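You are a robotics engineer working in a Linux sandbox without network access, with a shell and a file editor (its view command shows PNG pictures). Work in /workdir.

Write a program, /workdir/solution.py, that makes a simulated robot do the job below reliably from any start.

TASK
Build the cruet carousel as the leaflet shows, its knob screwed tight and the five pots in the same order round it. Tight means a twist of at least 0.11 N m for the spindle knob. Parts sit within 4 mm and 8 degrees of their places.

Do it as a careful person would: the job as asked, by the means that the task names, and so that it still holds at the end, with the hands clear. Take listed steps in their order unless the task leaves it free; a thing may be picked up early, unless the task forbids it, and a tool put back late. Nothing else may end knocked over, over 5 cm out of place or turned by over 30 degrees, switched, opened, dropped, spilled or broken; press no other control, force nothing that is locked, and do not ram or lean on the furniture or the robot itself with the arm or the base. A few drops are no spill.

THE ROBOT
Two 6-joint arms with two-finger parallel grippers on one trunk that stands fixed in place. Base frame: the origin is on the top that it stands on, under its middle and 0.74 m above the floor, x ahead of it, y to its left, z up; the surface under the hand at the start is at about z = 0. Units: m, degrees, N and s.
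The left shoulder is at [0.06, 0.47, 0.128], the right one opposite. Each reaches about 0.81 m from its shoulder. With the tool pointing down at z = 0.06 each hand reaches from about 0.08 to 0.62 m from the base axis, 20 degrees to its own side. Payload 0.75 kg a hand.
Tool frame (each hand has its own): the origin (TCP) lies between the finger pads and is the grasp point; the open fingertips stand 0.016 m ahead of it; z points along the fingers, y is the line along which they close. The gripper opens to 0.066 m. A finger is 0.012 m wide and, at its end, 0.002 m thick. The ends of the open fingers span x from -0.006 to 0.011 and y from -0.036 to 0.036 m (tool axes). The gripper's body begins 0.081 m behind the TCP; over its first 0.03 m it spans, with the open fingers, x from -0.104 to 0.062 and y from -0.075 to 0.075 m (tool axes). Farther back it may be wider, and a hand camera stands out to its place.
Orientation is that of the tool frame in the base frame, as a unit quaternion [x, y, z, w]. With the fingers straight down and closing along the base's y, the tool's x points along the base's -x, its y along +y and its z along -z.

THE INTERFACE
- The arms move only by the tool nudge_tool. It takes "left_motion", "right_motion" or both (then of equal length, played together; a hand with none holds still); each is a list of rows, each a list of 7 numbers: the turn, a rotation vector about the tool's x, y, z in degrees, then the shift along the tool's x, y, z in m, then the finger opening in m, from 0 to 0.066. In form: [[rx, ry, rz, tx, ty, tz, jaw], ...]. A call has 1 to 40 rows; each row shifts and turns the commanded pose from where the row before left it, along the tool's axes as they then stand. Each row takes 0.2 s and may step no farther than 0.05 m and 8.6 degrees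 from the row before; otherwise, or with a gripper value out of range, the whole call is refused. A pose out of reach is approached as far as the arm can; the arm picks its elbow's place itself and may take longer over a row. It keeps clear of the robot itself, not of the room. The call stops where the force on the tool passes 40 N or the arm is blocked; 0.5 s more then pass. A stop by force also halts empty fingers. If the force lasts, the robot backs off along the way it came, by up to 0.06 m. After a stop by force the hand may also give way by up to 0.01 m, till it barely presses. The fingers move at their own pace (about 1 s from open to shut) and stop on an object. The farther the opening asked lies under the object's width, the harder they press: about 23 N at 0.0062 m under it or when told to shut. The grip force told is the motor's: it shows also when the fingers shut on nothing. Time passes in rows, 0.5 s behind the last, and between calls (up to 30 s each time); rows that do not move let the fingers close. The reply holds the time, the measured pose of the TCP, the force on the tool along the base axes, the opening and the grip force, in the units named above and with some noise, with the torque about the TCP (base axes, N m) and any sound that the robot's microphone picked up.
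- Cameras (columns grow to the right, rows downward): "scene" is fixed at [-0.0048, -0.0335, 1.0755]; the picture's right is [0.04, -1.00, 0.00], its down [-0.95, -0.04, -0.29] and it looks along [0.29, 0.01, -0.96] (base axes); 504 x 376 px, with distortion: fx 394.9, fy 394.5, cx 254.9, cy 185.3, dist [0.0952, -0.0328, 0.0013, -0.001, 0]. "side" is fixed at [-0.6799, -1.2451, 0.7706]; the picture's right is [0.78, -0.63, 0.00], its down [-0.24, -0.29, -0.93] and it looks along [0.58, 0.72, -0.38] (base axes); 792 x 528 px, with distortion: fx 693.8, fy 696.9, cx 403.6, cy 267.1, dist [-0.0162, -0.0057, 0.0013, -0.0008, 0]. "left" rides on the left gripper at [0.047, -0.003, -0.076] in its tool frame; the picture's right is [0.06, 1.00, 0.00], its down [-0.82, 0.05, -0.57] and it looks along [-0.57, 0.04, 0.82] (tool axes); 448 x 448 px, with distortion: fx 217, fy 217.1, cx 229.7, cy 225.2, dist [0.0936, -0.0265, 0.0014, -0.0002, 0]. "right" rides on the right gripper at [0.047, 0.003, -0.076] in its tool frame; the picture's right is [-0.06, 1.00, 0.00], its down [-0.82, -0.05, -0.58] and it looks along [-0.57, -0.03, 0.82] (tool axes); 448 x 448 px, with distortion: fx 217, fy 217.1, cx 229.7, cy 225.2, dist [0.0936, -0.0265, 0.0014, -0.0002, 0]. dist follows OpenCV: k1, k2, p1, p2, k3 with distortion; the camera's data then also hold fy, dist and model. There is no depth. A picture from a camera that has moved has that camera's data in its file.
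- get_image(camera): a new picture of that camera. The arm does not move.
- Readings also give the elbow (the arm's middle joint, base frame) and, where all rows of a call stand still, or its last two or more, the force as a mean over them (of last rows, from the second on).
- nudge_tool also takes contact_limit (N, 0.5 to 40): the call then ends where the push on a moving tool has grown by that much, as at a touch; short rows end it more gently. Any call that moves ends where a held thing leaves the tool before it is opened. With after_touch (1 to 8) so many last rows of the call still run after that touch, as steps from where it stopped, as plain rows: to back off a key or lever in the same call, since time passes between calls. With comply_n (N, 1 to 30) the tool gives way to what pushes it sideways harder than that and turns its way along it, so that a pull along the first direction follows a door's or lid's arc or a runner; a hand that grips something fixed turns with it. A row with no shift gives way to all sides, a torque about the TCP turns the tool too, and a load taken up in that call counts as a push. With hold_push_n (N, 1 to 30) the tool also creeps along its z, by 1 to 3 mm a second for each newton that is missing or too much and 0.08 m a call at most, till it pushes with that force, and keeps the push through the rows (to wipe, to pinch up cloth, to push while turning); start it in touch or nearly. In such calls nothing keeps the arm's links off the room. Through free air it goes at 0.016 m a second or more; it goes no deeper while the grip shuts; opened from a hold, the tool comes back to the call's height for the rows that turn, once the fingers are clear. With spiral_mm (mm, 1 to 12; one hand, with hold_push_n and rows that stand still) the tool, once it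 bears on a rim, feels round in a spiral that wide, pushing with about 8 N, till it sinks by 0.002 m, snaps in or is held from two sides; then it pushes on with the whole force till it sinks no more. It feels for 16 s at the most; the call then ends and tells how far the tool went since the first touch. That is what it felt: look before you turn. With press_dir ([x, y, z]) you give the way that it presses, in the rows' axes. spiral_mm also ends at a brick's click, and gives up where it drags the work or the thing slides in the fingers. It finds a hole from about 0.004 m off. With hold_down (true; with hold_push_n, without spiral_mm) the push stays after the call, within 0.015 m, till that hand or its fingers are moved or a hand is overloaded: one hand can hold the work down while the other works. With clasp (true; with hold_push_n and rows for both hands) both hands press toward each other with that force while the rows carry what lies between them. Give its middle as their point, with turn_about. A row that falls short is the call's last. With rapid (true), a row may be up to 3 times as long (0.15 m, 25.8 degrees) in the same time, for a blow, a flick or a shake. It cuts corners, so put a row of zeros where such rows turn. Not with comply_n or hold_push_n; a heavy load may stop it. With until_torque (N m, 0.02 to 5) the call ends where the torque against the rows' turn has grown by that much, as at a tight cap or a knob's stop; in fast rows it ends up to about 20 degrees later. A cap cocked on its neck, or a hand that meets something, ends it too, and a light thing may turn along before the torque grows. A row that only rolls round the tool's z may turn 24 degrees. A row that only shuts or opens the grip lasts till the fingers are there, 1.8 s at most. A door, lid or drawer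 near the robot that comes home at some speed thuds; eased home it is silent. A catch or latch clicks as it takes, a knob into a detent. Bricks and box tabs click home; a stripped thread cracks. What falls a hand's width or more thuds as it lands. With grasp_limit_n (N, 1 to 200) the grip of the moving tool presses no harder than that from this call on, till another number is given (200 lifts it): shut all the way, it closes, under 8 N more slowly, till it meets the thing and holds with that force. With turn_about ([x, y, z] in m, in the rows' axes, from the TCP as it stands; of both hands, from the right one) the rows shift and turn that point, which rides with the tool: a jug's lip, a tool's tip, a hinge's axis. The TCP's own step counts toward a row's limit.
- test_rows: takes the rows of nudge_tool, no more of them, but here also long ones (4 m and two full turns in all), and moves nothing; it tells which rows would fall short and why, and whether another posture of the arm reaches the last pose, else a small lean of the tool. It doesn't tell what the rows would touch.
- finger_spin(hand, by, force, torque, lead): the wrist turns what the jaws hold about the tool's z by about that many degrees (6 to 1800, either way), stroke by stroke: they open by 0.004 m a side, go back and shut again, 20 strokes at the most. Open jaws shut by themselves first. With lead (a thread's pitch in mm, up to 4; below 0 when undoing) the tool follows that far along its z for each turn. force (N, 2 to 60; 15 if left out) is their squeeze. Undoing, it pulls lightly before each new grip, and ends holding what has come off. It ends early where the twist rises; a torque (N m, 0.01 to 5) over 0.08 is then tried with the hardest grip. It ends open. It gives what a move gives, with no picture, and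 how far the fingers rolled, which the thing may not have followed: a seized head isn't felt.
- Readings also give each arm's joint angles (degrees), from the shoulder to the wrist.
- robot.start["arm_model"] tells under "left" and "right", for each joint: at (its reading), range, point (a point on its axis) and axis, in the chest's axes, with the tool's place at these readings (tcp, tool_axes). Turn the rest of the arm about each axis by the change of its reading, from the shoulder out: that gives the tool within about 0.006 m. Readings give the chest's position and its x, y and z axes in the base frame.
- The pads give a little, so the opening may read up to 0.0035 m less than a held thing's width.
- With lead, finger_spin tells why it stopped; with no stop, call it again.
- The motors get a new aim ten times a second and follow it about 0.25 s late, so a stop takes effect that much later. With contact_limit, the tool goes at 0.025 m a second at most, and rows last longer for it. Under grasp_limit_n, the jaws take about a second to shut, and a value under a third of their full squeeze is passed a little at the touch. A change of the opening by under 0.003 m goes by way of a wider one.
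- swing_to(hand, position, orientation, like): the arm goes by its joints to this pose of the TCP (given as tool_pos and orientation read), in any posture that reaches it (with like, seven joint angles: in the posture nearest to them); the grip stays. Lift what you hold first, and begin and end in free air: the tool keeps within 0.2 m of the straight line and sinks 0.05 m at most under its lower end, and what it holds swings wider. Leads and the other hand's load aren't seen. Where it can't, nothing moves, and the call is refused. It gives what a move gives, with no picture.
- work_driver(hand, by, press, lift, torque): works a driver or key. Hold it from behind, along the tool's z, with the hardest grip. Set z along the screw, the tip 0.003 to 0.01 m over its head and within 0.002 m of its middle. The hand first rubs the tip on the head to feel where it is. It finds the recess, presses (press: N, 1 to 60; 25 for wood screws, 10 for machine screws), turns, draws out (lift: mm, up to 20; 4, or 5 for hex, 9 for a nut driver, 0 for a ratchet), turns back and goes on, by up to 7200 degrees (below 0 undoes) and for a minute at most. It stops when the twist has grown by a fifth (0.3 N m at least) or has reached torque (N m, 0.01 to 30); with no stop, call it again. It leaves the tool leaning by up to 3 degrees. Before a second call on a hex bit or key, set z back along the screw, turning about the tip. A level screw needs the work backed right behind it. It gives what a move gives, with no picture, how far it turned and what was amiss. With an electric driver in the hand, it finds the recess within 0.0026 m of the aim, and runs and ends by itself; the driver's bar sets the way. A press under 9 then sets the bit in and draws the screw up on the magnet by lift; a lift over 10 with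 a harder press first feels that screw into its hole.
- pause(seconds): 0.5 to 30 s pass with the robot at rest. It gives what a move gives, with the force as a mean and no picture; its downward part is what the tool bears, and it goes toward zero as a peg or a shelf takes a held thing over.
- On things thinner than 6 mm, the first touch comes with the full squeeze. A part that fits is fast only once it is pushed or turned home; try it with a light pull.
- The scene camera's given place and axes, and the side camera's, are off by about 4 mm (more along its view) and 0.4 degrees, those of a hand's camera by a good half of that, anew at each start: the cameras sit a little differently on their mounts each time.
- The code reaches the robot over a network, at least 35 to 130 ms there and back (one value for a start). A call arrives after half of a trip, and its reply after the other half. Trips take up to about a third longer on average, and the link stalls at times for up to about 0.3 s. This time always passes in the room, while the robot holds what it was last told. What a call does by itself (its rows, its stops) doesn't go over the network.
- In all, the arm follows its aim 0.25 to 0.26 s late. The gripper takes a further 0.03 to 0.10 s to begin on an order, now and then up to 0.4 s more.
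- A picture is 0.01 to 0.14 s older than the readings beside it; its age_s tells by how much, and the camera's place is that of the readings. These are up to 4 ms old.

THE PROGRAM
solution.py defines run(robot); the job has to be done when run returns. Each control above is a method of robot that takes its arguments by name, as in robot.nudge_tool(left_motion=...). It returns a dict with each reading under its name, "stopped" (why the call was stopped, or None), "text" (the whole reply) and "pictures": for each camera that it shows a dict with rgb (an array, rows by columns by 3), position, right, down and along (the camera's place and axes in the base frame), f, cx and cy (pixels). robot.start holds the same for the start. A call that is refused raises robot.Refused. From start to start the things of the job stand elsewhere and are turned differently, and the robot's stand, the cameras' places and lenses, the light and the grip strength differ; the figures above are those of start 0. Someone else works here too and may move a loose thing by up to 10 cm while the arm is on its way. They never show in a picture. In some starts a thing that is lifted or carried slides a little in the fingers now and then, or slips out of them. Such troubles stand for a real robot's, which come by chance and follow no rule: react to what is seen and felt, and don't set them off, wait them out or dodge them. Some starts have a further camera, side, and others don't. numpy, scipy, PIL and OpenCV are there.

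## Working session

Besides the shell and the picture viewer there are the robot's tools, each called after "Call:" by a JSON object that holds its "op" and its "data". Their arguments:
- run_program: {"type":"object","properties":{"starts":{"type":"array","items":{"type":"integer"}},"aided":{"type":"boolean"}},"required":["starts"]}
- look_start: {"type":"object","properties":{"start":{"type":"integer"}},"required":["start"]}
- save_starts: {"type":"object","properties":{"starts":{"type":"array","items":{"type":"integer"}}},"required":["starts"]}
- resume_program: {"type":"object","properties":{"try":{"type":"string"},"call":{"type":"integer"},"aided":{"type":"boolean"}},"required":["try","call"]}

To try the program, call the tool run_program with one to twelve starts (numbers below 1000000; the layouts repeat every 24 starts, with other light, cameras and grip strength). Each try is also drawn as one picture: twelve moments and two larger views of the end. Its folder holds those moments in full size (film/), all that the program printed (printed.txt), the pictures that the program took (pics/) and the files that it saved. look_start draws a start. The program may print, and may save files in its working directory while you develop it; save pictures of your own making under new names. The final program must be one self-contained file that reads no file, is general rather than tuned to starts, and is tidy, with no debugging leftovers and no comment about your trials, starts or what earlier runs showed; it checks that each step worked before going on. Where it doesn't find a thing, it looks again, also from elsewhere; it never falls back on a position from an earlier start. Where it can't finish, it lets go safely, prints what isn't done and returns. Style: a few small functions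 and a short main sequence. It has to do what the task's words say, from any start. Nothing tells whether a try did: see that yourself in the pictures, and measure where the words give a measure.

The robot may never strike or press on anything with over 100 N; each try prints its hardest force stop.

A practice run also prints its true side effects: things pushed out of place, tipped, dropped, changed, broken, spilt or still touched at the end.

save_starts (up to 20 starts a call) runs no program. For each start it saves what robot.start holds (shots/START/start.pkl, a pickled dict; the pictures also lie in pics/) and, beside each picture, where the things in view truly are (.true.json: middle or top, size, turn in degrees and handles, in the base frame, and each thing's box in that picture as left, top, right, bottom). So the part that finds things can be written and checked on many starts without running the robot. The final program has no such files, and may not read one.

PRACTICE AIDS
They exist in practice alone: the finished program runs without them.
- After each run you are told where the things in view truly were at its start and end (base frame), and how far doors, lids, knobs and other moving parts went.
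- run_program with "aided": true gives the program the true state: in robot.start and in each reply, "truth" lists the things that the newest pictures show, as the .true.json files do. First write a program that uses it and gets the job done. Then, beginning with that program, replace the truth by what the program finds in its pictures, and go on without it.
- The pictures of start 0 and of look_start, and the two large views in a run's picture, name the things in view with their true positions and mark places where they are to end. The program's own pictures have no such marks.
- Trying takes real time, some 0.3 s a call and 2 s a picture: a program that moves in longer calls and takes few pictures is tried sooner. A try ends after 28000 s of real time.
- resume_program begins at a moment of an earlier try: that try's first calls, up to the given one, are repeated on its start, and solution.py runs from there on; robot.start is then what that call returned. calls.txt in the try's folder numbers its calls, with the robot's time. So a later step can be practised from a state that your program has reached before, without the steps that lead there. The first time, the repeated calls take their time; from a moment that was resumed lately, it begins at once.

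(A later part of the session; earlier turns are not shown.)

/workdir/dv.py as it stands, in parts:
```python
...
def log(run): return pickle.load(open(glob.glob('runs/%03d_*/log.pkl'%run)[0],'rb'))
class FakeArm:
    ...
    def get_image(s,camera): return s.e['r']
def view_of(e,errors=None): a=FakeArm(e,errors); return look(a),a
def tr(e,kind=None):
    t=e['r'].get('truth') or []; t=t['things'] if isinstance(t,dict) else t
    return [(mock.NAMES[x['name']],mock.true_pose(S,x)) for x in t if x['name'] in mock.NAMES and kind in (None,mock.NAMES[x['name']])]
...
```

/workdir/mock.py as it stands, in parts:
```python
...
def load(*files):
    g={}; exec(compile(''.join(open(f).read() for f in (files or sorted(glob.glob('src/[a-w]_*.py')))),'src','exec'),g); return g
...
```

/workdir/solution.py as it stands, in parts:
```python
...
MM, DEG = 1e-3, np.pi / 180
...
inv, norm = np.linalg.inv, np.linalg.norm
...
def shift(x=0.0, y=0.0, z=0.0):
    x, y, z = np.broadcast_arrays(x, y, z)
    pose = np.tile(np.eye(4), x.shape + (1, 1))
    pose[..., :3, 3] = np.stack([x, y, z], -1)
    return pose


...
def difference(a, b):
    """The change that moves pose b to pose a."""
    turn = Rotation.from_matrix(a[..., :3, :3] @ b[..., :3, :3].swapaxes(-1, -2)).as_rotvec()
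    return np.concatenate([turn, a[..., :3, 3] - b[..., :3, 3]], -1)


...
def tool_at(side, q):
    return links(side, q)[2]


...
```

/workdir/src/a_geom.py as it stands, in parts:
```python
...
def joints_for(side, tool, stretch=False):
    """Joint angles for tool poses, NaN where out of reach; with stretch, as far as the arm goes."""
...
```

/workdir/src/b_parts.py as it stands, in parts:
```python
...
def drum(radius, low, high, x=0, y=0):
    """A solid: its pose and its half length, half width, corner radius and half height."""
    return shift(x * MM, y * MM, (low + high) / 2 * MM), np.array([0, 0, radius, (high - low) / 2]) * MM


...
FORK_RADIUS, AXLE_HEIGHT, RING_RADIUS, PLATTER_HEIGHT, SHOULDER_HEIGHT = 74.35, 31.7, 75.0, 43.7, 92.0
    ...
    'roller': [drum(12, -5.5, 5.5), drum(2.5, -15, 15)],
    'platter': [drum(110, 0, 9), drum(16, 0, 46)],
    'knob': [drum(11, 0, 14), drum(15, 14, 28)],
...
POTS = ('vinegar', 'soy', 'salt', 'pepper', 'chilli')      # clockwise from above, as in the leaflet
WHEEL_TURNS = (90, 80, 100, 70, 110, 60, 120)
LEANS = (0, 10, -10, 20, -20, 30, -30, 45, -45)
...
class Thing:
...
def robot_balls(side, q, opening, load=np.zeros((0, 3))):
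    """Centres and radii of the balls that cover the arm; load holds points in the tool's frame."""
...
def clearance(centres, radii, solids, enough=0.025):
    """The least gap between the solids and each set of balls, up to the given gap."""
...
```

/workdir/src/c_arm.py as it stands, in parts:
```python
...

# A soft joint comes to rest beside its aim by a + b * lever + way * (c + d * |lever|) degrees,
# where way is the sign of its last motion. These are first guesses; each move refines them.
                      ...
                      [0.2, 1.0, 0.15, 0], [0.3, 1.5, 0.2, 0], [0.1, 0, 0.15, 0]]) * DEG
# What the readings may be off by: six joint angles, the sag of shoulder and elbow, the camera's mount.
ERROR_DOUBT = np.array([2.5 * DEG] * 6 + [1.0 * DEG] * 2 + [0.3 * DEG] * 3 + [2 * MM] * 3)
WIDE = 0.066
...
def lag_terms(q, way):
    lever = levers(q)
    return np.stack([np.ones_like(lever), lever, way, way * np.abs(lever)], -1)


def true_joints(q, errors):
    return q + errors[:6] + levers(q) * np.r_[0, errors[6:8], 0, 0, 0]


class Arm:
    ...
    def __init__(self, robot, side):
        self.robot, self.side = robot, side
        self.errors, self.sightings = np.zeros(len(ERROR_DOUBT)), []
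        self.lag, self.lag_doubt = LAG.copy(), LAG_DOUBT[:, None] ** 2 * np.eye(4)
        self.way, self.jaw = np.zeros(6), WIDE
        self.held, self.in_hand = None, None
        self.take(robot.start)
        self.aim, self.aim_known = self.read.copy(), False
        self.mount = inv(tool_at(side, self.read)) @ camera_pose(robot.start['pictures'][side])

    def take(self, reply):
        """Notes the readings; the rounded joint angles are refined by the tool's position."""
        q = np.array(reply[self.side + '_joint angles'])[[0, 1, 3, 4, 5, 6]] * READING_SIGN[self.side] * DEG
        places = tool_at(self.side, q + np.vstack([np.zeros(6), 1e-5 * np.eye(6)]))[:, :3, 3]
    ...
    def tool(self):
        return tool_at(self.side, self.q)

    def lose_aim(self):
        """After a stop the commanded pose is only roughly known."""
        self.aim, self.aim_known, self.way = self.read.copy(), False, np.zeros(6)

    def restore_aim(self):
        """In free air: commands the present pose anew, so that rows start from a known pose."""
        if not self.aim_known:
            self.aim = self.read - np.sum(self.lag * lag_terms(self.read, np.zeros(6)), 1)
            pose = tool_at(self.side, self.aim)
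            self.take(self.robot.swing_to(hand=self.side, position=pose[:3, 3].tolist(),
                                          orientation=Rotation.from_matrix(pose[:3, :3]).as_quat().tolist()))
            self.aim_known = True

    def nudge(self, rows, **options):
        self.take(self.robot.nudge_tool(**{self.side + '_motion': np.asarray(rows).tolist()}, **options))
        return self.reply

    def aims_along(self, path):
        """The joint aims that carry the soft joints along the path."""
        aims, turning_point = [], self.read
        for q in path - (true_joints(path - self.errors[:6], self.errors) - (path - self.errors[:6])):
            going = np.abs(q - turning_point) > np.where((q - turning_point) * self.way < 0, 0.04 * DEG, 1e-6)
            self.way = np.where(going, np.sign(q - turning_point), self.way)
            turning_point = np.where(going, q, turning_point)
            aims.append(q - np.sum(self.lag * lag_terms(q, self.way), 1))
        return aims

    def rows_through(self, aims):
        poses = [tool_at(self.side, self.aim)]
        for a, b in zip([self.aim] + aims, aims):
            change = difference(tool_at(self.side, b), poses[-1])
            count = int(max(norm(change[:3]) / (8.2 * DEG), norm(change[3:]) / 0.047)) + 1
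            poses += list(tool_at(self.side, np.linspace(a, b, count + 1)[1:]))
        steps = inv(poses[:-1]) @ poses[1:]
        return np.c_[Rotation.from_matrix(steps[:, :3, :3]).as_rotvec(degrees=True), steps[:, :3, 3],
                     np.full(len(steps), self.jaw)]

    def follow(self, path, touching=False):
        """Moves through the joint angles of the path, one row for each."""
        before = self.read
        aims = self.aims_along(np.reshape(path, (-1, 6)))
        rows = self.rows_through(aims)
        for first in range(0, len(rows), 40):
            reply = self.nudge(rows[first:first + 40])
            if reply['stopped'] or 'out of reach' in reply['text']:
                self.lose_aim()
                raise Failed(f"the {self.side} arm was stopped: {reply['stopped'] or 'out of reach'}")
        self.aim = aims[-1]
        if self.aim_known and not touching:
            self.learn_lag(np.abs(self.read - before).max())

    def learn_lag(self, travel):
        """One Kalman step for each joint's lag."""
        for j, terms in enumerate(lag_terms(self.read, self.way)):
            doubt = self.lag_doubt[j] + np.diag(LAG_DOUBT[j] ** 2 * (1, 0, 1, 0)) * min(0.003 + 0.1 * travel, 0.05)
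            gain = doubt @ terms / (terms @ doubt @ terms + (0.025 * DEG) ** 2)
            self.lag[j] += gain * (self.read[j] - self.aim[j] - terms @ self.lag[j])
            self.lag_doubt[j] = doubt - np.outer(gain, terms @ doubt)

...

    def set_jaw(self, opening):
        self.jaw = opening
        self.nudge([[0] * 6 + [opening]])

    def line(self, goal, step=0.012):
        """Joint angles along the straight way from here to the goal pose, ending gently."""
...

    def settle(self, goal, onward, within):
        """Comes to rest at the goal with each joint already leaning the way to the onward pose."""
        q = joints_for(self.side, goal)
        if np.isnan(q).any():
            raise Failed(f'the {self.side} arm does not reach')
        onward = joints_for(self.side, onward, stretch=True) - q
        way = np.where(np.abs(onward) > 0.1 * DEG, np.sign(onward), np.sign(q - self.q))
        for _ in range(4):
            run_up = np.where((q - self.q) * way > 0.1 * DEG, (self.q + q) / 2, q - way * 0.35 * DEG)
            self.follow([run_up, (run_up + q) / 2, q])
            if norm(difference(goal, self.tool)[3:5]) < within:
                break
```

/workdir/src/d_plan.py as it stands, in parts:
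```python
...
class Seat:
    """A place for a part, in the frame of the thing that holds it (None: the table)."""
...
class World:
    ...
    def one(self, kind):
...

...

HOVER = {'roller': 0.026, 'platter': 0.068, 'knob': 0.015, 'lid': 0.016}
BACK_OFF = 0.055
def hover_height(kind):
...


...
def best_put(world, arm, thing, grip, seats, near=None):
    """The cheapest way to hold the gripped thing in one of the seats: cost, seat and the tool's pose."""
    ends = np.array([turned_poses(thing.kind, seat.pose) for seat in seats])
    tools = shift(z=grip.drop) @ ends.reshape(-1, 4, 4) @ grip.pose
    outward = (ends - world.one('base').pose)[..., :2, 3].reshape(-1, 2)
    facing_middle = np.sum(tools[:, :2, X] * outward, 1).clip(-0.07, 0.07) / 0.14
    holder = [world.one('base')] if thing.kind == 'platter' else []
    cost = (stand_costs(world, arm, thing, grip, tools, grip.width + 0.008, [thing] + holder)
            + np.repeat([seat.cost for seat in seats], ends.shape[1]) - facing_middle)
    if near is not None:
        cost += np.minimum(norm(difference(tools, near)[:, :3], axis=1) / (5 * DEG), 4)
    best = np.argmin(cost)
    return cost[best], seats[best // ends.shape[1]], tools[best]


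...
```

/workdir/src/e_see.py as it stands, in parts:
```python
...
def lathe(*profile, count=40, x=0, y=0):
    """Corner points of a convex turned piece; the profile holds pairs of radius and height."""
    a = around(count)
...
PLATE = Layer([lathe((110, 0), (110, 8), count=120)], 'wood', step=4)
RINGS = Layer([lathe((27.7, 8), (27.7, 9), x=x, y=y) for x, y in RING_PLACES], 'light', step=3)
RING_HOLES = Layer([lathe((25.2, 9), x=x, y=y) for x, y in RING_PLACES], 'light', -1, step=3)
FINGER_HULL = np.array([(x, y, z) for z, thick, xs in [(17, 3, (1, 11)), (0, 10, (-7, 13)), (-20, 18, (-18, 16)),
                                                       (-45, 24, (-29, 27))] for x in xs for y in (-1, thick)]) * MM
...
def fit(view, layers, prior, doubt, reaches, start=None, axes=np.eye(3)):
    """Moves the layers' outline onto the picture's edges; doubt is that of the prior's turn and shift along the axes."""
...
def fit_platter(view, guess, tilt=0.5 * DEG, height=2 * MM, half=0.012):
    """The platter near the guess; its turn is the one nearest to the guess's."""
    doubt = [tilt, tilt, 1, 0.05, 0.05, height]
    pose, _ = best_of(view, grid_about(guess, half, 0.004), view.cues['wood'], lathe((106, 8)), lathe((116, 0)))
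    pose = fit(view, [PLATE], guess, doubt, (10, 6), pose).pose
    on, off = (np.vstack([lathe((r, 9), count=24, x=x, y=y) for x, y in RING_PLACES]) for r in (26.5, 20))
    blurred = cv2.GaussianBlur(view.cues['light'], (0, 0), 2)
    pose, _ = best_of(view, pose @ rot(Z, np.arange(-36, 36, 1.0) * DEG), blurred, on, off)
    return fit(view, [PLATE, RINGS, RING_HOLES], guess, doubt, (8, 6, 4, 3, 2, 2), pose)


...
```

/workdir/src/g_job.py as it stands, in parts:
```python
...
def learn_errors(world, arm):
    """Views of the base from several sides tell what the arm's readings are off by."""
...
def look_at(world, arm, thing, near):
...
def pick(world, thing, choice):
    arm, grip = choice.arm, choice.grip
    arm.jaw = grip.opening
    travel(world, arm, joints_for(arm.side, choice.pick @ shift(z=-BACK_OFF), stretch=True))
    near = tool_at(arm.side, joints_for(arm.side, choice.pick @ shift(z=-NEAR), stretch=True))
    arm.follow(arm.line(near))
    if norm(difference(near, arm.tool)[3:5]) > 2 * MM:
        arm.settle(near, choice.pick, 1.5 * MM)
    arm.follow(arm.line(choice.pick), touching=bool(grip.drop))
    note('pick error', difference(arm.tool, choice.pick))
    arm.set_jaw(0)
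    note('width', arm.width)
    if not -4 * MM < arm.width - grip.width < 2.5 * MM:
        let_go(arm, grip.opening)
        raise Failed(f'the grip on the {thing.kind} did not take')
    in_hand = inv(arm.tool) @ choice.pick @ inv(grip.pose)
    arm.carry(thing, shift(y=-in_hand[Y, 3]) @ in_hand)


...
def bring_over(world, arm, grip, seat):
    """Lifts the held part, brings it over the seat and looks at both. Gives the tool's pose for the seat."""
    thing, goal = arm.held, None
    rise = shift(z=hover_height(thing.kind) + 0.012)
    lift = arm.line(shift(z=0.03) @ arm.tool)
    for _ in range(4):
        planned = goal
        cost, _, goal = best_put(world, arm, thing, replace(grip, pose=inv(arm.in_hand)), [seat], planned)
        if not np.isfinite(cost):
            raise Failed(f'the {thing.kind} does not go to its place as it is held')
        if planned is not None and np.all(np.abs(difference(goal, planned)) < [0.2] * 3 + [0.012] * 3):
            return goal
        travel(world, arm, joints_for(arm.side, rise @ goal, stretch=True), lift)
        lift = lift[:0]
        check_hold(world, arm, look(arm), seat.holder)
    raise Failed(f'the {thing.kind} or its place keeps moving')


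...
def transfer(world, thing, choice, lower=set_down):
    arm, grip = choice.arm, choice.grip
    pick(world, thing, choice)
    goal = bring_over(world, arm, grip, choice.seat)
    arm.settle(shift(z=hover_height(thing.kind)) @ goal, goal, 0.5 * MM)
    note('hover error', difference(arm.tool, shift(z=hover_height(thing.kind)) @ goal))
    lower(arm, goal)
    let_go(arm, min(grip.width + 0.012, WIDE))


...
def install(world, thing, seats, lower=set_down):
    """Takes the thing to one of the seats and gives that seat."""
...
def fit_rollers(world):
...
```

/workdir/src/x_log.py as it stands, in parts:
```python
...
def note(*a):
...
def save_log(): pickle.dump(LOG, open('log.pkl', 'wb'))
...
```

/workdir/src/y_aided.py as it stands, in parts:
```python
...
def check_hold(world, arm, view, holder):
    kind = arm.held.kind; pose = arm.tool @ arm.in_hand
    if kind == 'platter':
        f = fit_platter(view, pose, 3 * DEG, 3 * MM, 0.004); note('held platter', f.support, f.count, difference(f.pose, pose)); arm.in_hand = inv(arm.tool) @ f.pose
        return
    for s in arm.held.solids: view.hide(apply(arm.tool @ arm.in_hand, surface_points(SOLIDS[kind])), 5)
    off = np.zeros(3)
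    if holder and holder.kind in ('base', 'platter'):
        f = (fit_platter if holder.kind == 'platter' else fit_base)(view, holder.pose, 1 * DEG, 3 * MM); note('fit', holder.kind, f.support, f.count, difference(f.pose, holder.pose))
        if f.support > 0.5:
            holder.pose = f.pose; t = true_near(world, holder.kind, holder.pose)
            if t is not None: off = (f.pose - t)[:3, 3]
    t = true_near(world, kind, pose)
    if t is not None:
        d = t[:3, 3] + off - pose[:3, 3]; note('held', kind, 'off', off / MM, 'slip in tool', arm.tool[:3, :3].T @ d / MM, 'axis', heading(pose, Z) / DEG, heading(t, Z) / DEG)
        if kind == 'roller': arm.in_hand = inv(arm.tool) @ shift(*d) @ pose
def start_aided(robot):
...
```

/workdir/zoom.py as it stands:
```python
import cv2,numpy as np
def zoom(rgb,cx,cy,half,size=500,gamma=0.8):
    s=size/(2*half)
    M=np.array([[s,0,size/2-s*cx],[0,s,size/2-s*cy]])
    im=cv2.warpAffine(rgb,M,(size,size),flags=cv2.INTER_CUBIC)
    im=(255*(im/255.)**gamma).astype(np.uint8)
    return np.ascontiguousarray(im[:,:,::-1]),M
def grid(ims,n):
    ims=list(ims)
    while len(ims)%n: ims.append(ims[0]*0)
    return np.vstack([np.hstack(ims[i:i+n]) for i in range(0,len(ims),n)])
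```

View /workdir/v/a.png

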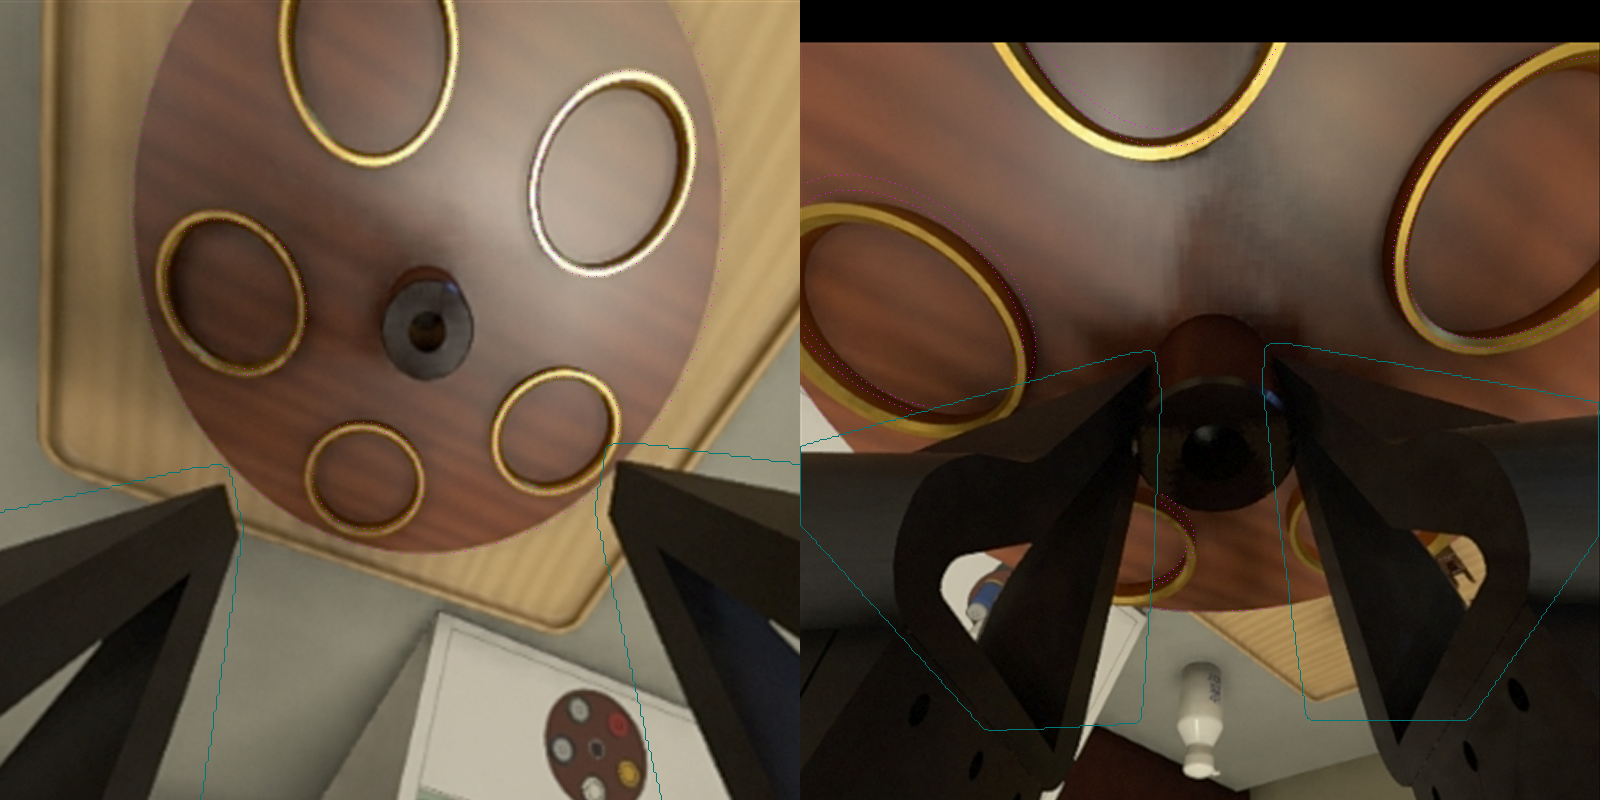

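```bash
cd /workdir && python3 - <<'EOF'
s=open('src/c_arm.py').read()
a=s.index('# A soft joint comes');b=s.index('# What the readings may')
s=s[:a]+'''# A soft joint comes to rest beside its aim by a + b * lever + way * (c + d * |lever|) + e * lever degrees, where way
# is the sign of its last motion and e stands for the load. These are first guesses; each move refines them.
LAG = np.array([[0, 0, -0.17, 0, 0], [0.45, 2.5, -0.42, -1.7, 0], [0.15, 0, -0.55, 0, 0],
                [0, 0, -0.18, 0, 0], [0.15, 0, -0.25, 0, 0], [0, 0, -0.25, 0, 0]]) * DEG
LAG_DOUBT = np.array([[0.05, 0, 0.08, 0, 0], [0.3, 1.2, 0.2, 0.8, 1.5], [0.3, 1.0, 0.2, 0.5, 1.5],
                      [0.1, 0.5, 0.1, 0, 1.5], [0.15, 1.0, 0.1, 0, 1.5], [0.1, 0, 0.1, 0, 0]]) * DEG
LAG_SCATTER = np.array([0.07, 0.2, 0.3, 0.15, 0.25, 0.2]) * DEG
'''+s[b:]
s=s.replace("return np.stack([np.ones_like(lever), lever, way, way * np.abs(lever)], -1)","return np.stack([np.ones_like(lever), lever, way, way * np.abs(lever), lever], -1)")
s=s.replace('''LAG_DOUBT[:, None] ** 2 * np.eye(4)
        self.way, self.jaw = np.zeros(6), WIDE
        self.held, self.in_hand = None, None
''','''LAG_DOUBT[:, None] ** 2 * np.eye(5)
        self.way, self.jaw = np.zeros(6), WIDE
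        self.carry(None)
''')
s=s.replace('''        self.aim, self.aim_known = self.read.copy(), False
        self.mount''','''        self.lose_aim()
        self.mount''')
s=s.replace('''        self.aim, self.aim_known, self.way = self.read.copy(), False, np.zeros(6)
''','''        self.aim, self.aim_known = self.read.copy(), False
        self.way, self.turned_at = np.zeros(6), self.read.copy()

    def expected_lag(self, q):
        return np.sum(self.lag * lag_terms(q, self.way), 1)
''')
s=s.replace("self.aim = self.read - np.sum(self.lag * lag_terms(self.read, np.zeros(6)), 1)","self.lose_aim()\n            self.aim = self.read - self.expected_lag(self.read)")
a=s.index('    def aims_along');b=s.index('    def rows_through')
s=s[:a]+'''    def aims_along(self, path):
        """The joint aims that carry the soft joints along the path. A joint that hardly moves keeps its present lag."""
        aims, farthest = [], self.read
        surplus = self.read - self.aim - self.expected_lag(self.read)
        for q in 2 * path - self.errors[:6] - true_joints(path - self.errors[:6], self.errors):
            turns = ((q - farthest) * self.way <= 0) & (np.abs(q - farthest) > LAG_SCATTER / 2)
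            self.way = np.where(turns, np.sign(q - farthest), self.way)
            self.turned_at = np.where(turns, farthest, self.turned_at)
            farthest = np.where((q - farthest) * self.way > 0, q, farthest)
            surplus = np.where(turns, 0, surplus)
            aims.append(q - self.expected_lag(q) - surplus * np.exp(-np.abs(q - self.read) / (0.6 * DEG)))
        return aims

'''+s[b:]
s=s.replace("        before = self.read\n        aims","        aims")
s=s.replace("self.learn_lag(np.abs(self.read - before).max())","self.learn_lag()")
a=s.index('    def learn_lag');b=s.index('    def set_jaw')
s=s[:a]+'''    def learn_lag(self):
        """One Kalman step for the lag of each joint that has run some way."""
        terms, misses = lag_terms(self.read, self.way), self.read - self.aim - self.expected_lag(self.read)
        for j in np.flatnonzero((self.read - self.turned_at) * self.way > 0.7 * DEG):
            doubt = self.lag_doubt[j] + np.diag(LAG_DOUBT[j] ** 2) / 200
            gain = doubt @ terms[j] / (terms[j] @ doubt @ terms[j] + LAG_SCATTER[j] ** 2)
            self.lag[j] += gain * misses[j]
            self.lag_doubt[j] = doubt - np.outer(gain, terms[j] @ doubt)

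    def carry(self, thing, in_hand=None):
        """Notes a new load, or none; its share of the lag is learnt afresh."""
        self.held, self.in_hand = thing, in_hand
        self.lag[:, 4] = self.lag_doubt[:, 4] = self.lag_doubt[:, :, 4] = 0
        if thing:
            self.lag_doubt[:, 4, 4] = (LAG_DOUBT[:, 4] * WEIGHT.get(thing.kind, 0)) ** 2

'''+s[b:]
a=s.index('    def settle')
s=s[:a]+'''    def trim(self, goal, within):
        """Takes out what is left of the level offset from the goal, by the waist and the wrist alone."""
        light = np.eye(6)[[0, 3, 4]]
        for _ in range(5):
            miss = (goal - self.tool)[:2, 3]
            if norm(miss) < within:
                break
            slope = (tool_at(self.side, self.q + 1e-5 * light) - self.tool)[:, :2, 3].T / 1e-5
            self.follow(self.q + 0.8 * np.linalg.pinv(slope) @ miss @ light, touching=True)
'''
open('src/c_arm.py','w').write(s)
s=open('src/b_parts.py').read()
s=s.replace("drum(110, 0, 9), drum(16","drum(110, 0, 14), drum(16")
s=s.replace("WHEEL_TURNS =","WEIGHT = {'platter': 1.5, **dict.fromkeys(POTS, 0.6)}       # roughly, against one another\nWHEEL_TURNS =")
open('src/b_parts.py','w').write(s)
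s=open('src/d_plan.py').read()
s=s.replace("ends.shape[1]) - facing_middle)","ends.shape[1]) + camera_outside)").replace("facing_middle = np.sum(tools[:, :2, X] * outward, 1).clip(-0.07, 0.07) / 0.14","camera_outside = np.sum(tools[:, :2, X] * outward, 1).clip(-0.07, 0.07) / 0.07")
s=s.replace("'roller': 0.026,","'roller': 0.023,")
open('src/d_plan.py','w').write(s)
s=open('src/e_see.py').read()
s=s.replace("lathe((27.7, 8), (27.7, 9), x=x, y=y)","lathe((27.7, 14), x=x, y=y)").replace("lathe((25.2, 9), x=x","lathe((25.2, 14), x=x").replace("lathe((r, 9), count=24","lathe((r, 14), count=24")
s=s.replace('''    return fit(view, [PLATE, RINGS, RING_HOLES], guess, doubt, (8, 6, 4, 3, 2, 2), pose)''','''    return fit(view, PLATTER, guess, doubt, (8, 6, 4, 3, 2, 2), pose)''')
s=s.replace("FINGER_HULL =","PLATTER = [PLATE, RINGS, RING_HOLES]\nFINGER_HULL =")
open('src/e_see.py','w').write(s)
s=open('src/g_job.py').read()
s=s.replace('''    if norm(difference(near, arm.tool)[3:5]) > 2 * MM:
        arm.settle(near, choice.pick, 1.5 * MM)
''','''    arm.trim(near, 2.5 * MM)
''')
s=s.replace("in_hand = inv(arm.tool) @ choice.pick @ inv(grip.pose)","in_hand = inv(arm.tool) @ thing.pose")
s=s.replace('''    arm.settle(shift(z=hover_height(thing.kind)) @ goal, goal, 0.5 * MM)
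''','''    arm.follow(arm.line(shift(z=hover_height(thing.kind)) @ goal, 0.006))
    note('before trim', difference(arm.tool, shift(z=hover_height(thing.kind)) @ goal))
    arm.trim(goal, 0.6 * MM)
''')
s=s.replace("rise = shift(z=hover_height(thing.kind) + 0.012)","rise = shift(z=hover_height(thing.kind) + 0.016)")
open('src/g_job.py','w').write(s)
s=open('src/y_aided.py').read()
s=s.replace("f = fit_platter(view, pose, 3 * DEG, 3 * MM, 0.004);","f = fit(view, PLATTER, pose, [4 * DEG] * 3 + [3 * MM] * 3, (12, 8, 6, 4, 3, 2, 2));")
open('src/y_aided.py','w').write(s)
EOF
cat > t1.py <<'EOF'
from dv import *
L=log(7); ims=[]
for n in (129,135):
    e=L[n-1]; print(e['name']); v,a=view_of(e); g=tr(e,'platter')[0][1]
    f=fit_platter(v,g,2*DEG,3*MM) if n<130 else fit(v, PLATTER, g, [4 * DEG] * 3 + [3 * MM] * 3, (12, 8, 6, 4, 3, 2, 2)); print(n,f.support,difference(f.pose,g)/([DEG]*3+[MM]*3))
EOF
python3 t1.py; cat > m1.py <<'EOF'
def run(robot):
    try:
        world = start_aided(robot)
        for arm in world.arms[::-1]: learn_errors(world, arm)
        fit_rollers(world)
        base, platter = world.one('base'), world.one('platter')
        look_at(world, world.arms[1], base, world.arms[1].q)
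        install(world, platter, [Seat(base, shift(z=PLATTER_HEIGHT * MM))], onto_spindle)
        install(world, world.one('knob'), [Seat(platter, shift(z=(SHOULDER_HEIGHT - PLATTER_HEIGHT) * MM))], screw)
    except Exception: traceback.print_exc()
    save_log()
def feel(arm, goal, **kw):
    arm.follow(arm.line(goal, 0.005), touching=True); note('touch', difference(arm.tool, goal))
    r = arm.nudge([[0] * 6 + [arm.jaw]] * 2, press_dir=(-arm.tool[Z, :3]).tolist(), **kw); arm.lose_aim()
    note(r['text'].split('\n')[0][:600], difference(arm.tool, goal))
def onto_spindle(arm, goal):
    feel(arm, shift(z=0.049) @ goal, hold_push_n=5, spiral_mm=3)
    note('end', difference(arm.tool, goal))
def screw(arm, goal):
    feel(arm, shift(z=0.010) @ goal, hold_push_n=5, spiral_mm=3)
    for i in range(4):
        r = arm.robot.finger_spin(hand=arm.side, by=1080, force=15, torque=0.15, lead=1.0); arm.take(r); arm.lose_aim()
        note(r['text'].split('\n')[0][:600], difference(arm.tool, goal))
        arm.robot.get_image(camera=arm.side); note([t for t in arm.robot.truth if 'knob' in t['name']])
EOF
cat src/[a-w]_*.py src/x_log.py src/y_aided.py m1.py > solution.py; python3 -c "import solution"
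```

```text
get_image
129 0.9452495974235104 [-0.33  0.24  0.85  1.55  0.83 -5.29]
get_image
135 0.6876190476190476 [-0.11 -0.57  1.1  -0.43  0.15 -1.76]
```

Call:
{"op": "run_program", "data": {"starts": [0], "aided": true}}

```text
start 0: the program ran to its end; ended at 61 s after 30 calls; force stops 0; side effects: none; picture: runs/009_start0/film.png
truly, at the start (base frame, m): cruet stand base middle [0.29, -0.037, 0.051], turned -93.0 degrees; roller middle [0.093, 0.25, 0.012], turned -102.0 degrees; roller middle [0.448, 0.191, 0.017], turned 45.0 degrees; roller middle [0.44, 0.326, 0.017], turned -90.0 degrees; roller middle [0.391, 0.155, 0.017], turned -55.0 degrees; roller middle [0.544, 0.195, 0.012], turned 6.0 degrees; roller middle [0.45, 0.011, 0.012], turned 167.0 degrees; cruet platter middle [0.361, -0.325, 0.028], turned -90.0 degrees; soy cruet middle [0.556, 0.274, 0.043], turned 97.0 degrees; vinegar cruet middle [0.36, 0.269, 0.048], turned 161.0 degrees; salt shaker middle [0.06, 0.155, 0.032], turned -53.0 degrees; pepper shaker middle [0.386, 0.448, 0.032], turned -172.0 degrees; chilli pot middle [0.062, 0.33, 0.023], turned -141.0 degrees; chilli pot lid middle [0.086, -0.194, 0.014], turned 171.0 degrees; spindle knob middle [0.084, -0.061, 0.014], turned -60.0 degrees; platter tray middle [0.321, -0.325, 0.006], turned -90.0 degrees
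truly, at the end (base frame, m): cruet stand base middle [0.342, -0.073, 0.051], turned -93.0 degrees; roller middle [0.093, 0.25, 0.012], turned -102.0 degrees; roller middle [0.448, 0.191, 0.017], turned 45.0 degrees; roller middle [0.44, 0.326, 0.017], turned -90.0 degrees; roller middle [0.391, 0.155, 0.017], turned -55.0 degrees; roller middle [0.544, 0.195, 0.012], turned 6.0 degrees; roller middle [0.45, 0.011, 0.012], turned 167.0 degrees; cruet platter middle [0.361, -0.325, 0.028], turned -90.0 degrees; soy cruet middle [0.556, 0.274, 0.043], turned 97.0 degrees; vinegar cruet middle [0.36, 0.269, 0.048], turned 161.0 degrees; salt shaker middle [0.06, 0.155, 0.032], turned -53.0 degrees; pepper shaker middle [0.386, 0.448, 0.032], turned -172.0 degrees; chilli pot middle [0.062, 0.33, 0.023], turned -141.0 degrees; chilli pot lid middle [0.086, -0.194, 0.014], turned 171.0 degrees; spindle knob middle [0.084, -0.061, 0.014], turned -60.0 degrees; cruet carousel leaflet middle [0.606, -0.052, 0.133], turned -94.0 degrees
#5 ['base', 'chilli', 'knob', 'lid', 'pepper', 'platter', 'platter tray', 'roller', 'roller', 'roller', 'roller', 'roller', 'roller', 'roller tray', 'salt', 'soy', 'vinegar']
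#7 sight right 0.8614 498 [-0.25  3.05 -2.32][-7.62 -5.5  -1.93]
#7 cal 0.2464 [ 1.62 -0.55  0.68 -2.4  -1.66 -0.56 -0.03  0.03  0.04 -0.04 -0.01] [0.35 0.14 0.23]
#9 sight right 0.831 562 [-0.44 -0.13  2.06][-0.1  -2.63  1.25]
#9 cal 0.7642 [ 1.54 -0.72  0.78 -2.05 -1.88 -1.34  0.55 -0.06  0.22  0.04 -0.01] [ 0.78 -0.41  0.12]
#11 sight right 0.168 512 [  0.39  -1.52 -25.45][25.71 -7.58 -1.27]
#13 sight right 0.1273 605 [  1.19   1.44 -35.82][ 20.68 -24.01  -0.02]
#16 sight left 0.8513 491 [-1.43  3.14 -0.15][ 40.03 -42.88   1.79]
#16 cal 2.754 [-5.21 -9.88 15.45  3.88 -3.98 -4.42 -0.6   0.77 -0.08 -0.3  -0.06] [ 5.55 -0.56  1.97]
#18 sight left 0.8435 639 [ 1.32  0.91 -0.12][ 1.16 -6.67  9.25]
#18 cal 5.028 [ -6.01 -11.56  17.29   5.21  -6.07 -10.78   2.51   1.09  -0.41  -0.1   -0.01] [ 4.98 -7.81  1.29]
#20 sight left 0.8225 586 [0.8  0.13 5.67][ -8.16 -13.85   5.65]
#20 cal 8.865 [ -4.65 -14.8   20.75   3.73  -8.43   1.14   7.42   1.47  -0.54  -1.09   0.07] [ 8.02 -2.33 -4.05]
#22 sight left 0.793 599 [  1.98  -0.73 -10.61][-1.49 -6.86  0.2 ]
#22 cal 9.153 [ -4.04 -16.36  22.35   3.01  -9.5    2.79   8.67   1.55  -0.29  -0.58   0.06] [ 3.94 -0.38 -3.41]
#24 choice roller left 7.37 0 10 True
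#27 pick error [ 0.15 -0.03  0.2 ][-2.25  1.13  3.29]
#28 width 0
Traceback (most recent call last):
  File "solution.py", line 1155, in run
    fit_rollers(world)
    ~~~~~~~~~~~^^^^^^^
  File "solution.py", line 1075, in fit_rollers
    seats.remove(install(world, roller, seats))
                 ~~~~~~~^^^^^^^^^^^^^^^^^^^^^^
  File "solution.py", line 1061, in install
    transfer(world, thing, choice, lower if choice.seat in seats else set_down)
    ~~~~~~~~^^^^^^^^^^^^^^^^^^^^^^^^^^^^^^^^^^^^^^^^^^^^^^^^^^^^^^^^^^^^^^^^^^^
  File "solution.py", line 1028, in transfer
    pick(world, thing, choice)
    ~~~~^^^^^^^^^^^^^^^^^^^^^^
  File "solution.py", line 989, in pick
    raise Failed(f'the grip on the {thing.kind} did not take')
<run_path>.Failed: the grip on the roller did not take
```

```bash
cd /workdir && sed -n '18,200p' runs/009_start0/printed.txt | cut -c1-700
```

```text
#28 width 0
Traceback (most recent call last):
  File "solution.py", line 1155, in run
    fit_rollers(world)
    ~~~~~~~~~~~^^^^^^^
  File "solution.py", line 1075, in fit_rollers
    seats.remove(install(world, roller, seats))
                 ~~~~~~~^^^^^^^^^^^^^^^^^^^^^^
  File "solution.py", line 1061, in install
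    transfer(world, thing, choice, lower if choice.seat in seats else set_down)
    ~~~~~~~~^^^^^^^^^^^^^^^^^^^^^^^^^^^^^^^^^^^^^^^^^^^^^^^^^^^^^^^^^^^^^^^^^^^
  File "solution.py", line 1028, in transfer
    pick(world, thing, choice)
    ~~~~^^^^^^^^^^^^^^^^^^^^^^
  File "solution.py", line 989, in pick
    raise Failed(f'the grip on the {thing.kind} did not take')
<run_path>.Failed: the grip on the roller did not take
```

```bash
cd /workdir && cat > t1.py <<'EOF'
from dv import *
L=log(9); ims=[]
def path_of(e):
    side=[k for k in e['kw'] if 'motion' in k][0][:-7]; a0=e['arms'][side]; T=tool_at(side,a0['aim']); Q=[]
    for r in np.array(e['kw'][side+'_motion']):
        M=shift(*r[3:6]); M[:3,:3]=Rotation.from_rotvec(r[:3],degrees=True).as_matrix(); T=T@M; Q.append(true_joints(joints_for(side,T,True),a0['errors']))
    return side,np.array(Q)
for n in (8,10,12):
    e=L[n-1]; side,Q=path_of(e); b=Thing('base',[p for k,p,f in e['things'] if k=='base'][0])
    print(n,clearance(*robot_balls(side,Q,0.066),b.solids,0.2)/MM, tool_at(side,Q)[:,2,3]); print(e['r']['text'][:300]); print(tr(e,'base'))
for n in (9,11): print(tr(L[n-1],'base')[0][1][:3,3])
EOF
python3 t1.py; cat runs/009_start0/calls.txt | head -14 | cut -c1-150
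```

```text
8 [114.43 110.71 106.78 102.79  98.7   94.43  90.18  85.98  81.86  77.68  73.15  68.48  63.66  58.72  56.19] [0.23 0.22 0.22 0.22 0.21 0.21 0.2  0.2  0.19 0.19 0.19 0.18 0.18 0.17 0.17]
t: 13.3
left_tool_pos: [0.3164, 0.47, 0.4256]
left_orientation: [0.001, 0.981, 0.001, 0.194]
left_ft_force: [3.1, 1.7, 0.5]
left_torque: [-0.03, -0.08, -0.04]
left_grip_width: 0.0661
left_grasp_force: 0.1
left_joint angles: [0.0, -22.2, 0.0, 74.9, 0.0, 104.9, -0.1]
left_elbow: [0.0014, 0.4728, 0.428
[('base', array([[-0.05,  1.  ,  0.  ,  0.29],
       [-1.  , -0.05,  0.  , -0.04],
       [ 0.  ,  0.  ,  1.  ,  0.  ],
       [ 0.  ,  0.  ,  0.  ,  1.  ]]))]
10 [54.41 53.02 51.44 49.83 48.19 46.57 44.99 42.46 41.26 40.27 39.55 39.31] [0.17 0.17 0.16 0.16 0.16 0.16 0.16 0.16 0.15 0.15 0.15 0.15]
t: 16.8
left_tool_pos: [0.316, 0.4699, 0.426]
left_orientation: [0.001, 0.981, 0.001, 0.195]
left_ft_force: [3.9, 0.3, 1.6]
left_torque: [-0.06, -0.03, -0.02]
left_grip_width: 0.0661
left_grasp_force: 0.1
left_joint angles: [0.1, -22.3, 0.0, 74.9, 0.0, 104.9, -0.1]
left_elbow: [0.0025, 0.4699, 0.427
[('base', array([[-0.05,  1.  ,  0.  ,  0.34],
       [-1.  , -0.05,  0.  , -0.07],
       [ 0.  ,  0.  ,  1.  ,  0.  ],
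       [ 0.  ,  0.  ,  0.  ,  1.  ]]))]
12 [48.43 50.1  51.63 53.01 54.26 55.2  56.13 56.98 57.78 58.96 59.67 60.39 61.16 62.   62.93 63.97 65.15 65.8 ] [0.16 0.16 0.16 0.16 0.17 0.17 0.17 0.17 0.17 0.17 0.17 0.17 0.17 0.17 0.18 0.18 0.18 0.18]
t: 21.6
left_tool_pos: [0.3156, 0.4697, 0.4263]
left_orientation: [0.001, 0.981, 0.001, 0.196]
left_ft_force: [3.9, 0.4, 1.6]
left_torque: [-0.03, 0.0, -0.03]
left_grip_width: 0.0661
left_grasp_force: 0.0
left_joint angles: [0.1, -22.4, 0.0, 74.9, -0.1, 105.0, -0.1]
left_elbow: [0.0025, 0.4699, 0.42
[('base', array([[-0.05,  1.  ,  0.  ,  0.34],
       [-1.  , -0.05,  0.  , -0.07],
       [ 0.  ,  0.  ,  1.  ,  0.  ],
       [ 0.  ,  0.  ,  0.  ,  1.  ]]))]
[ 0.29 -0.04  0.  ]
[ 0.34 -0.07  0.  ]
1 0.8 s swing_to
2 2.7 s nudge_tool
3 3.5 s swing_to
4 5.6 s nudge_tool
5 5.6 s get_image
6 8.9 s nudge_tool
7 9.0 s get_image
8 13.3 s nudge_tool
9 13.4 s get_image
10 16.8 s nudge_tool
11 16.9 s get_image
12 21.6 s nudge_tool
13 21.6 s get_image
14 25.5 s nudge_tool
```

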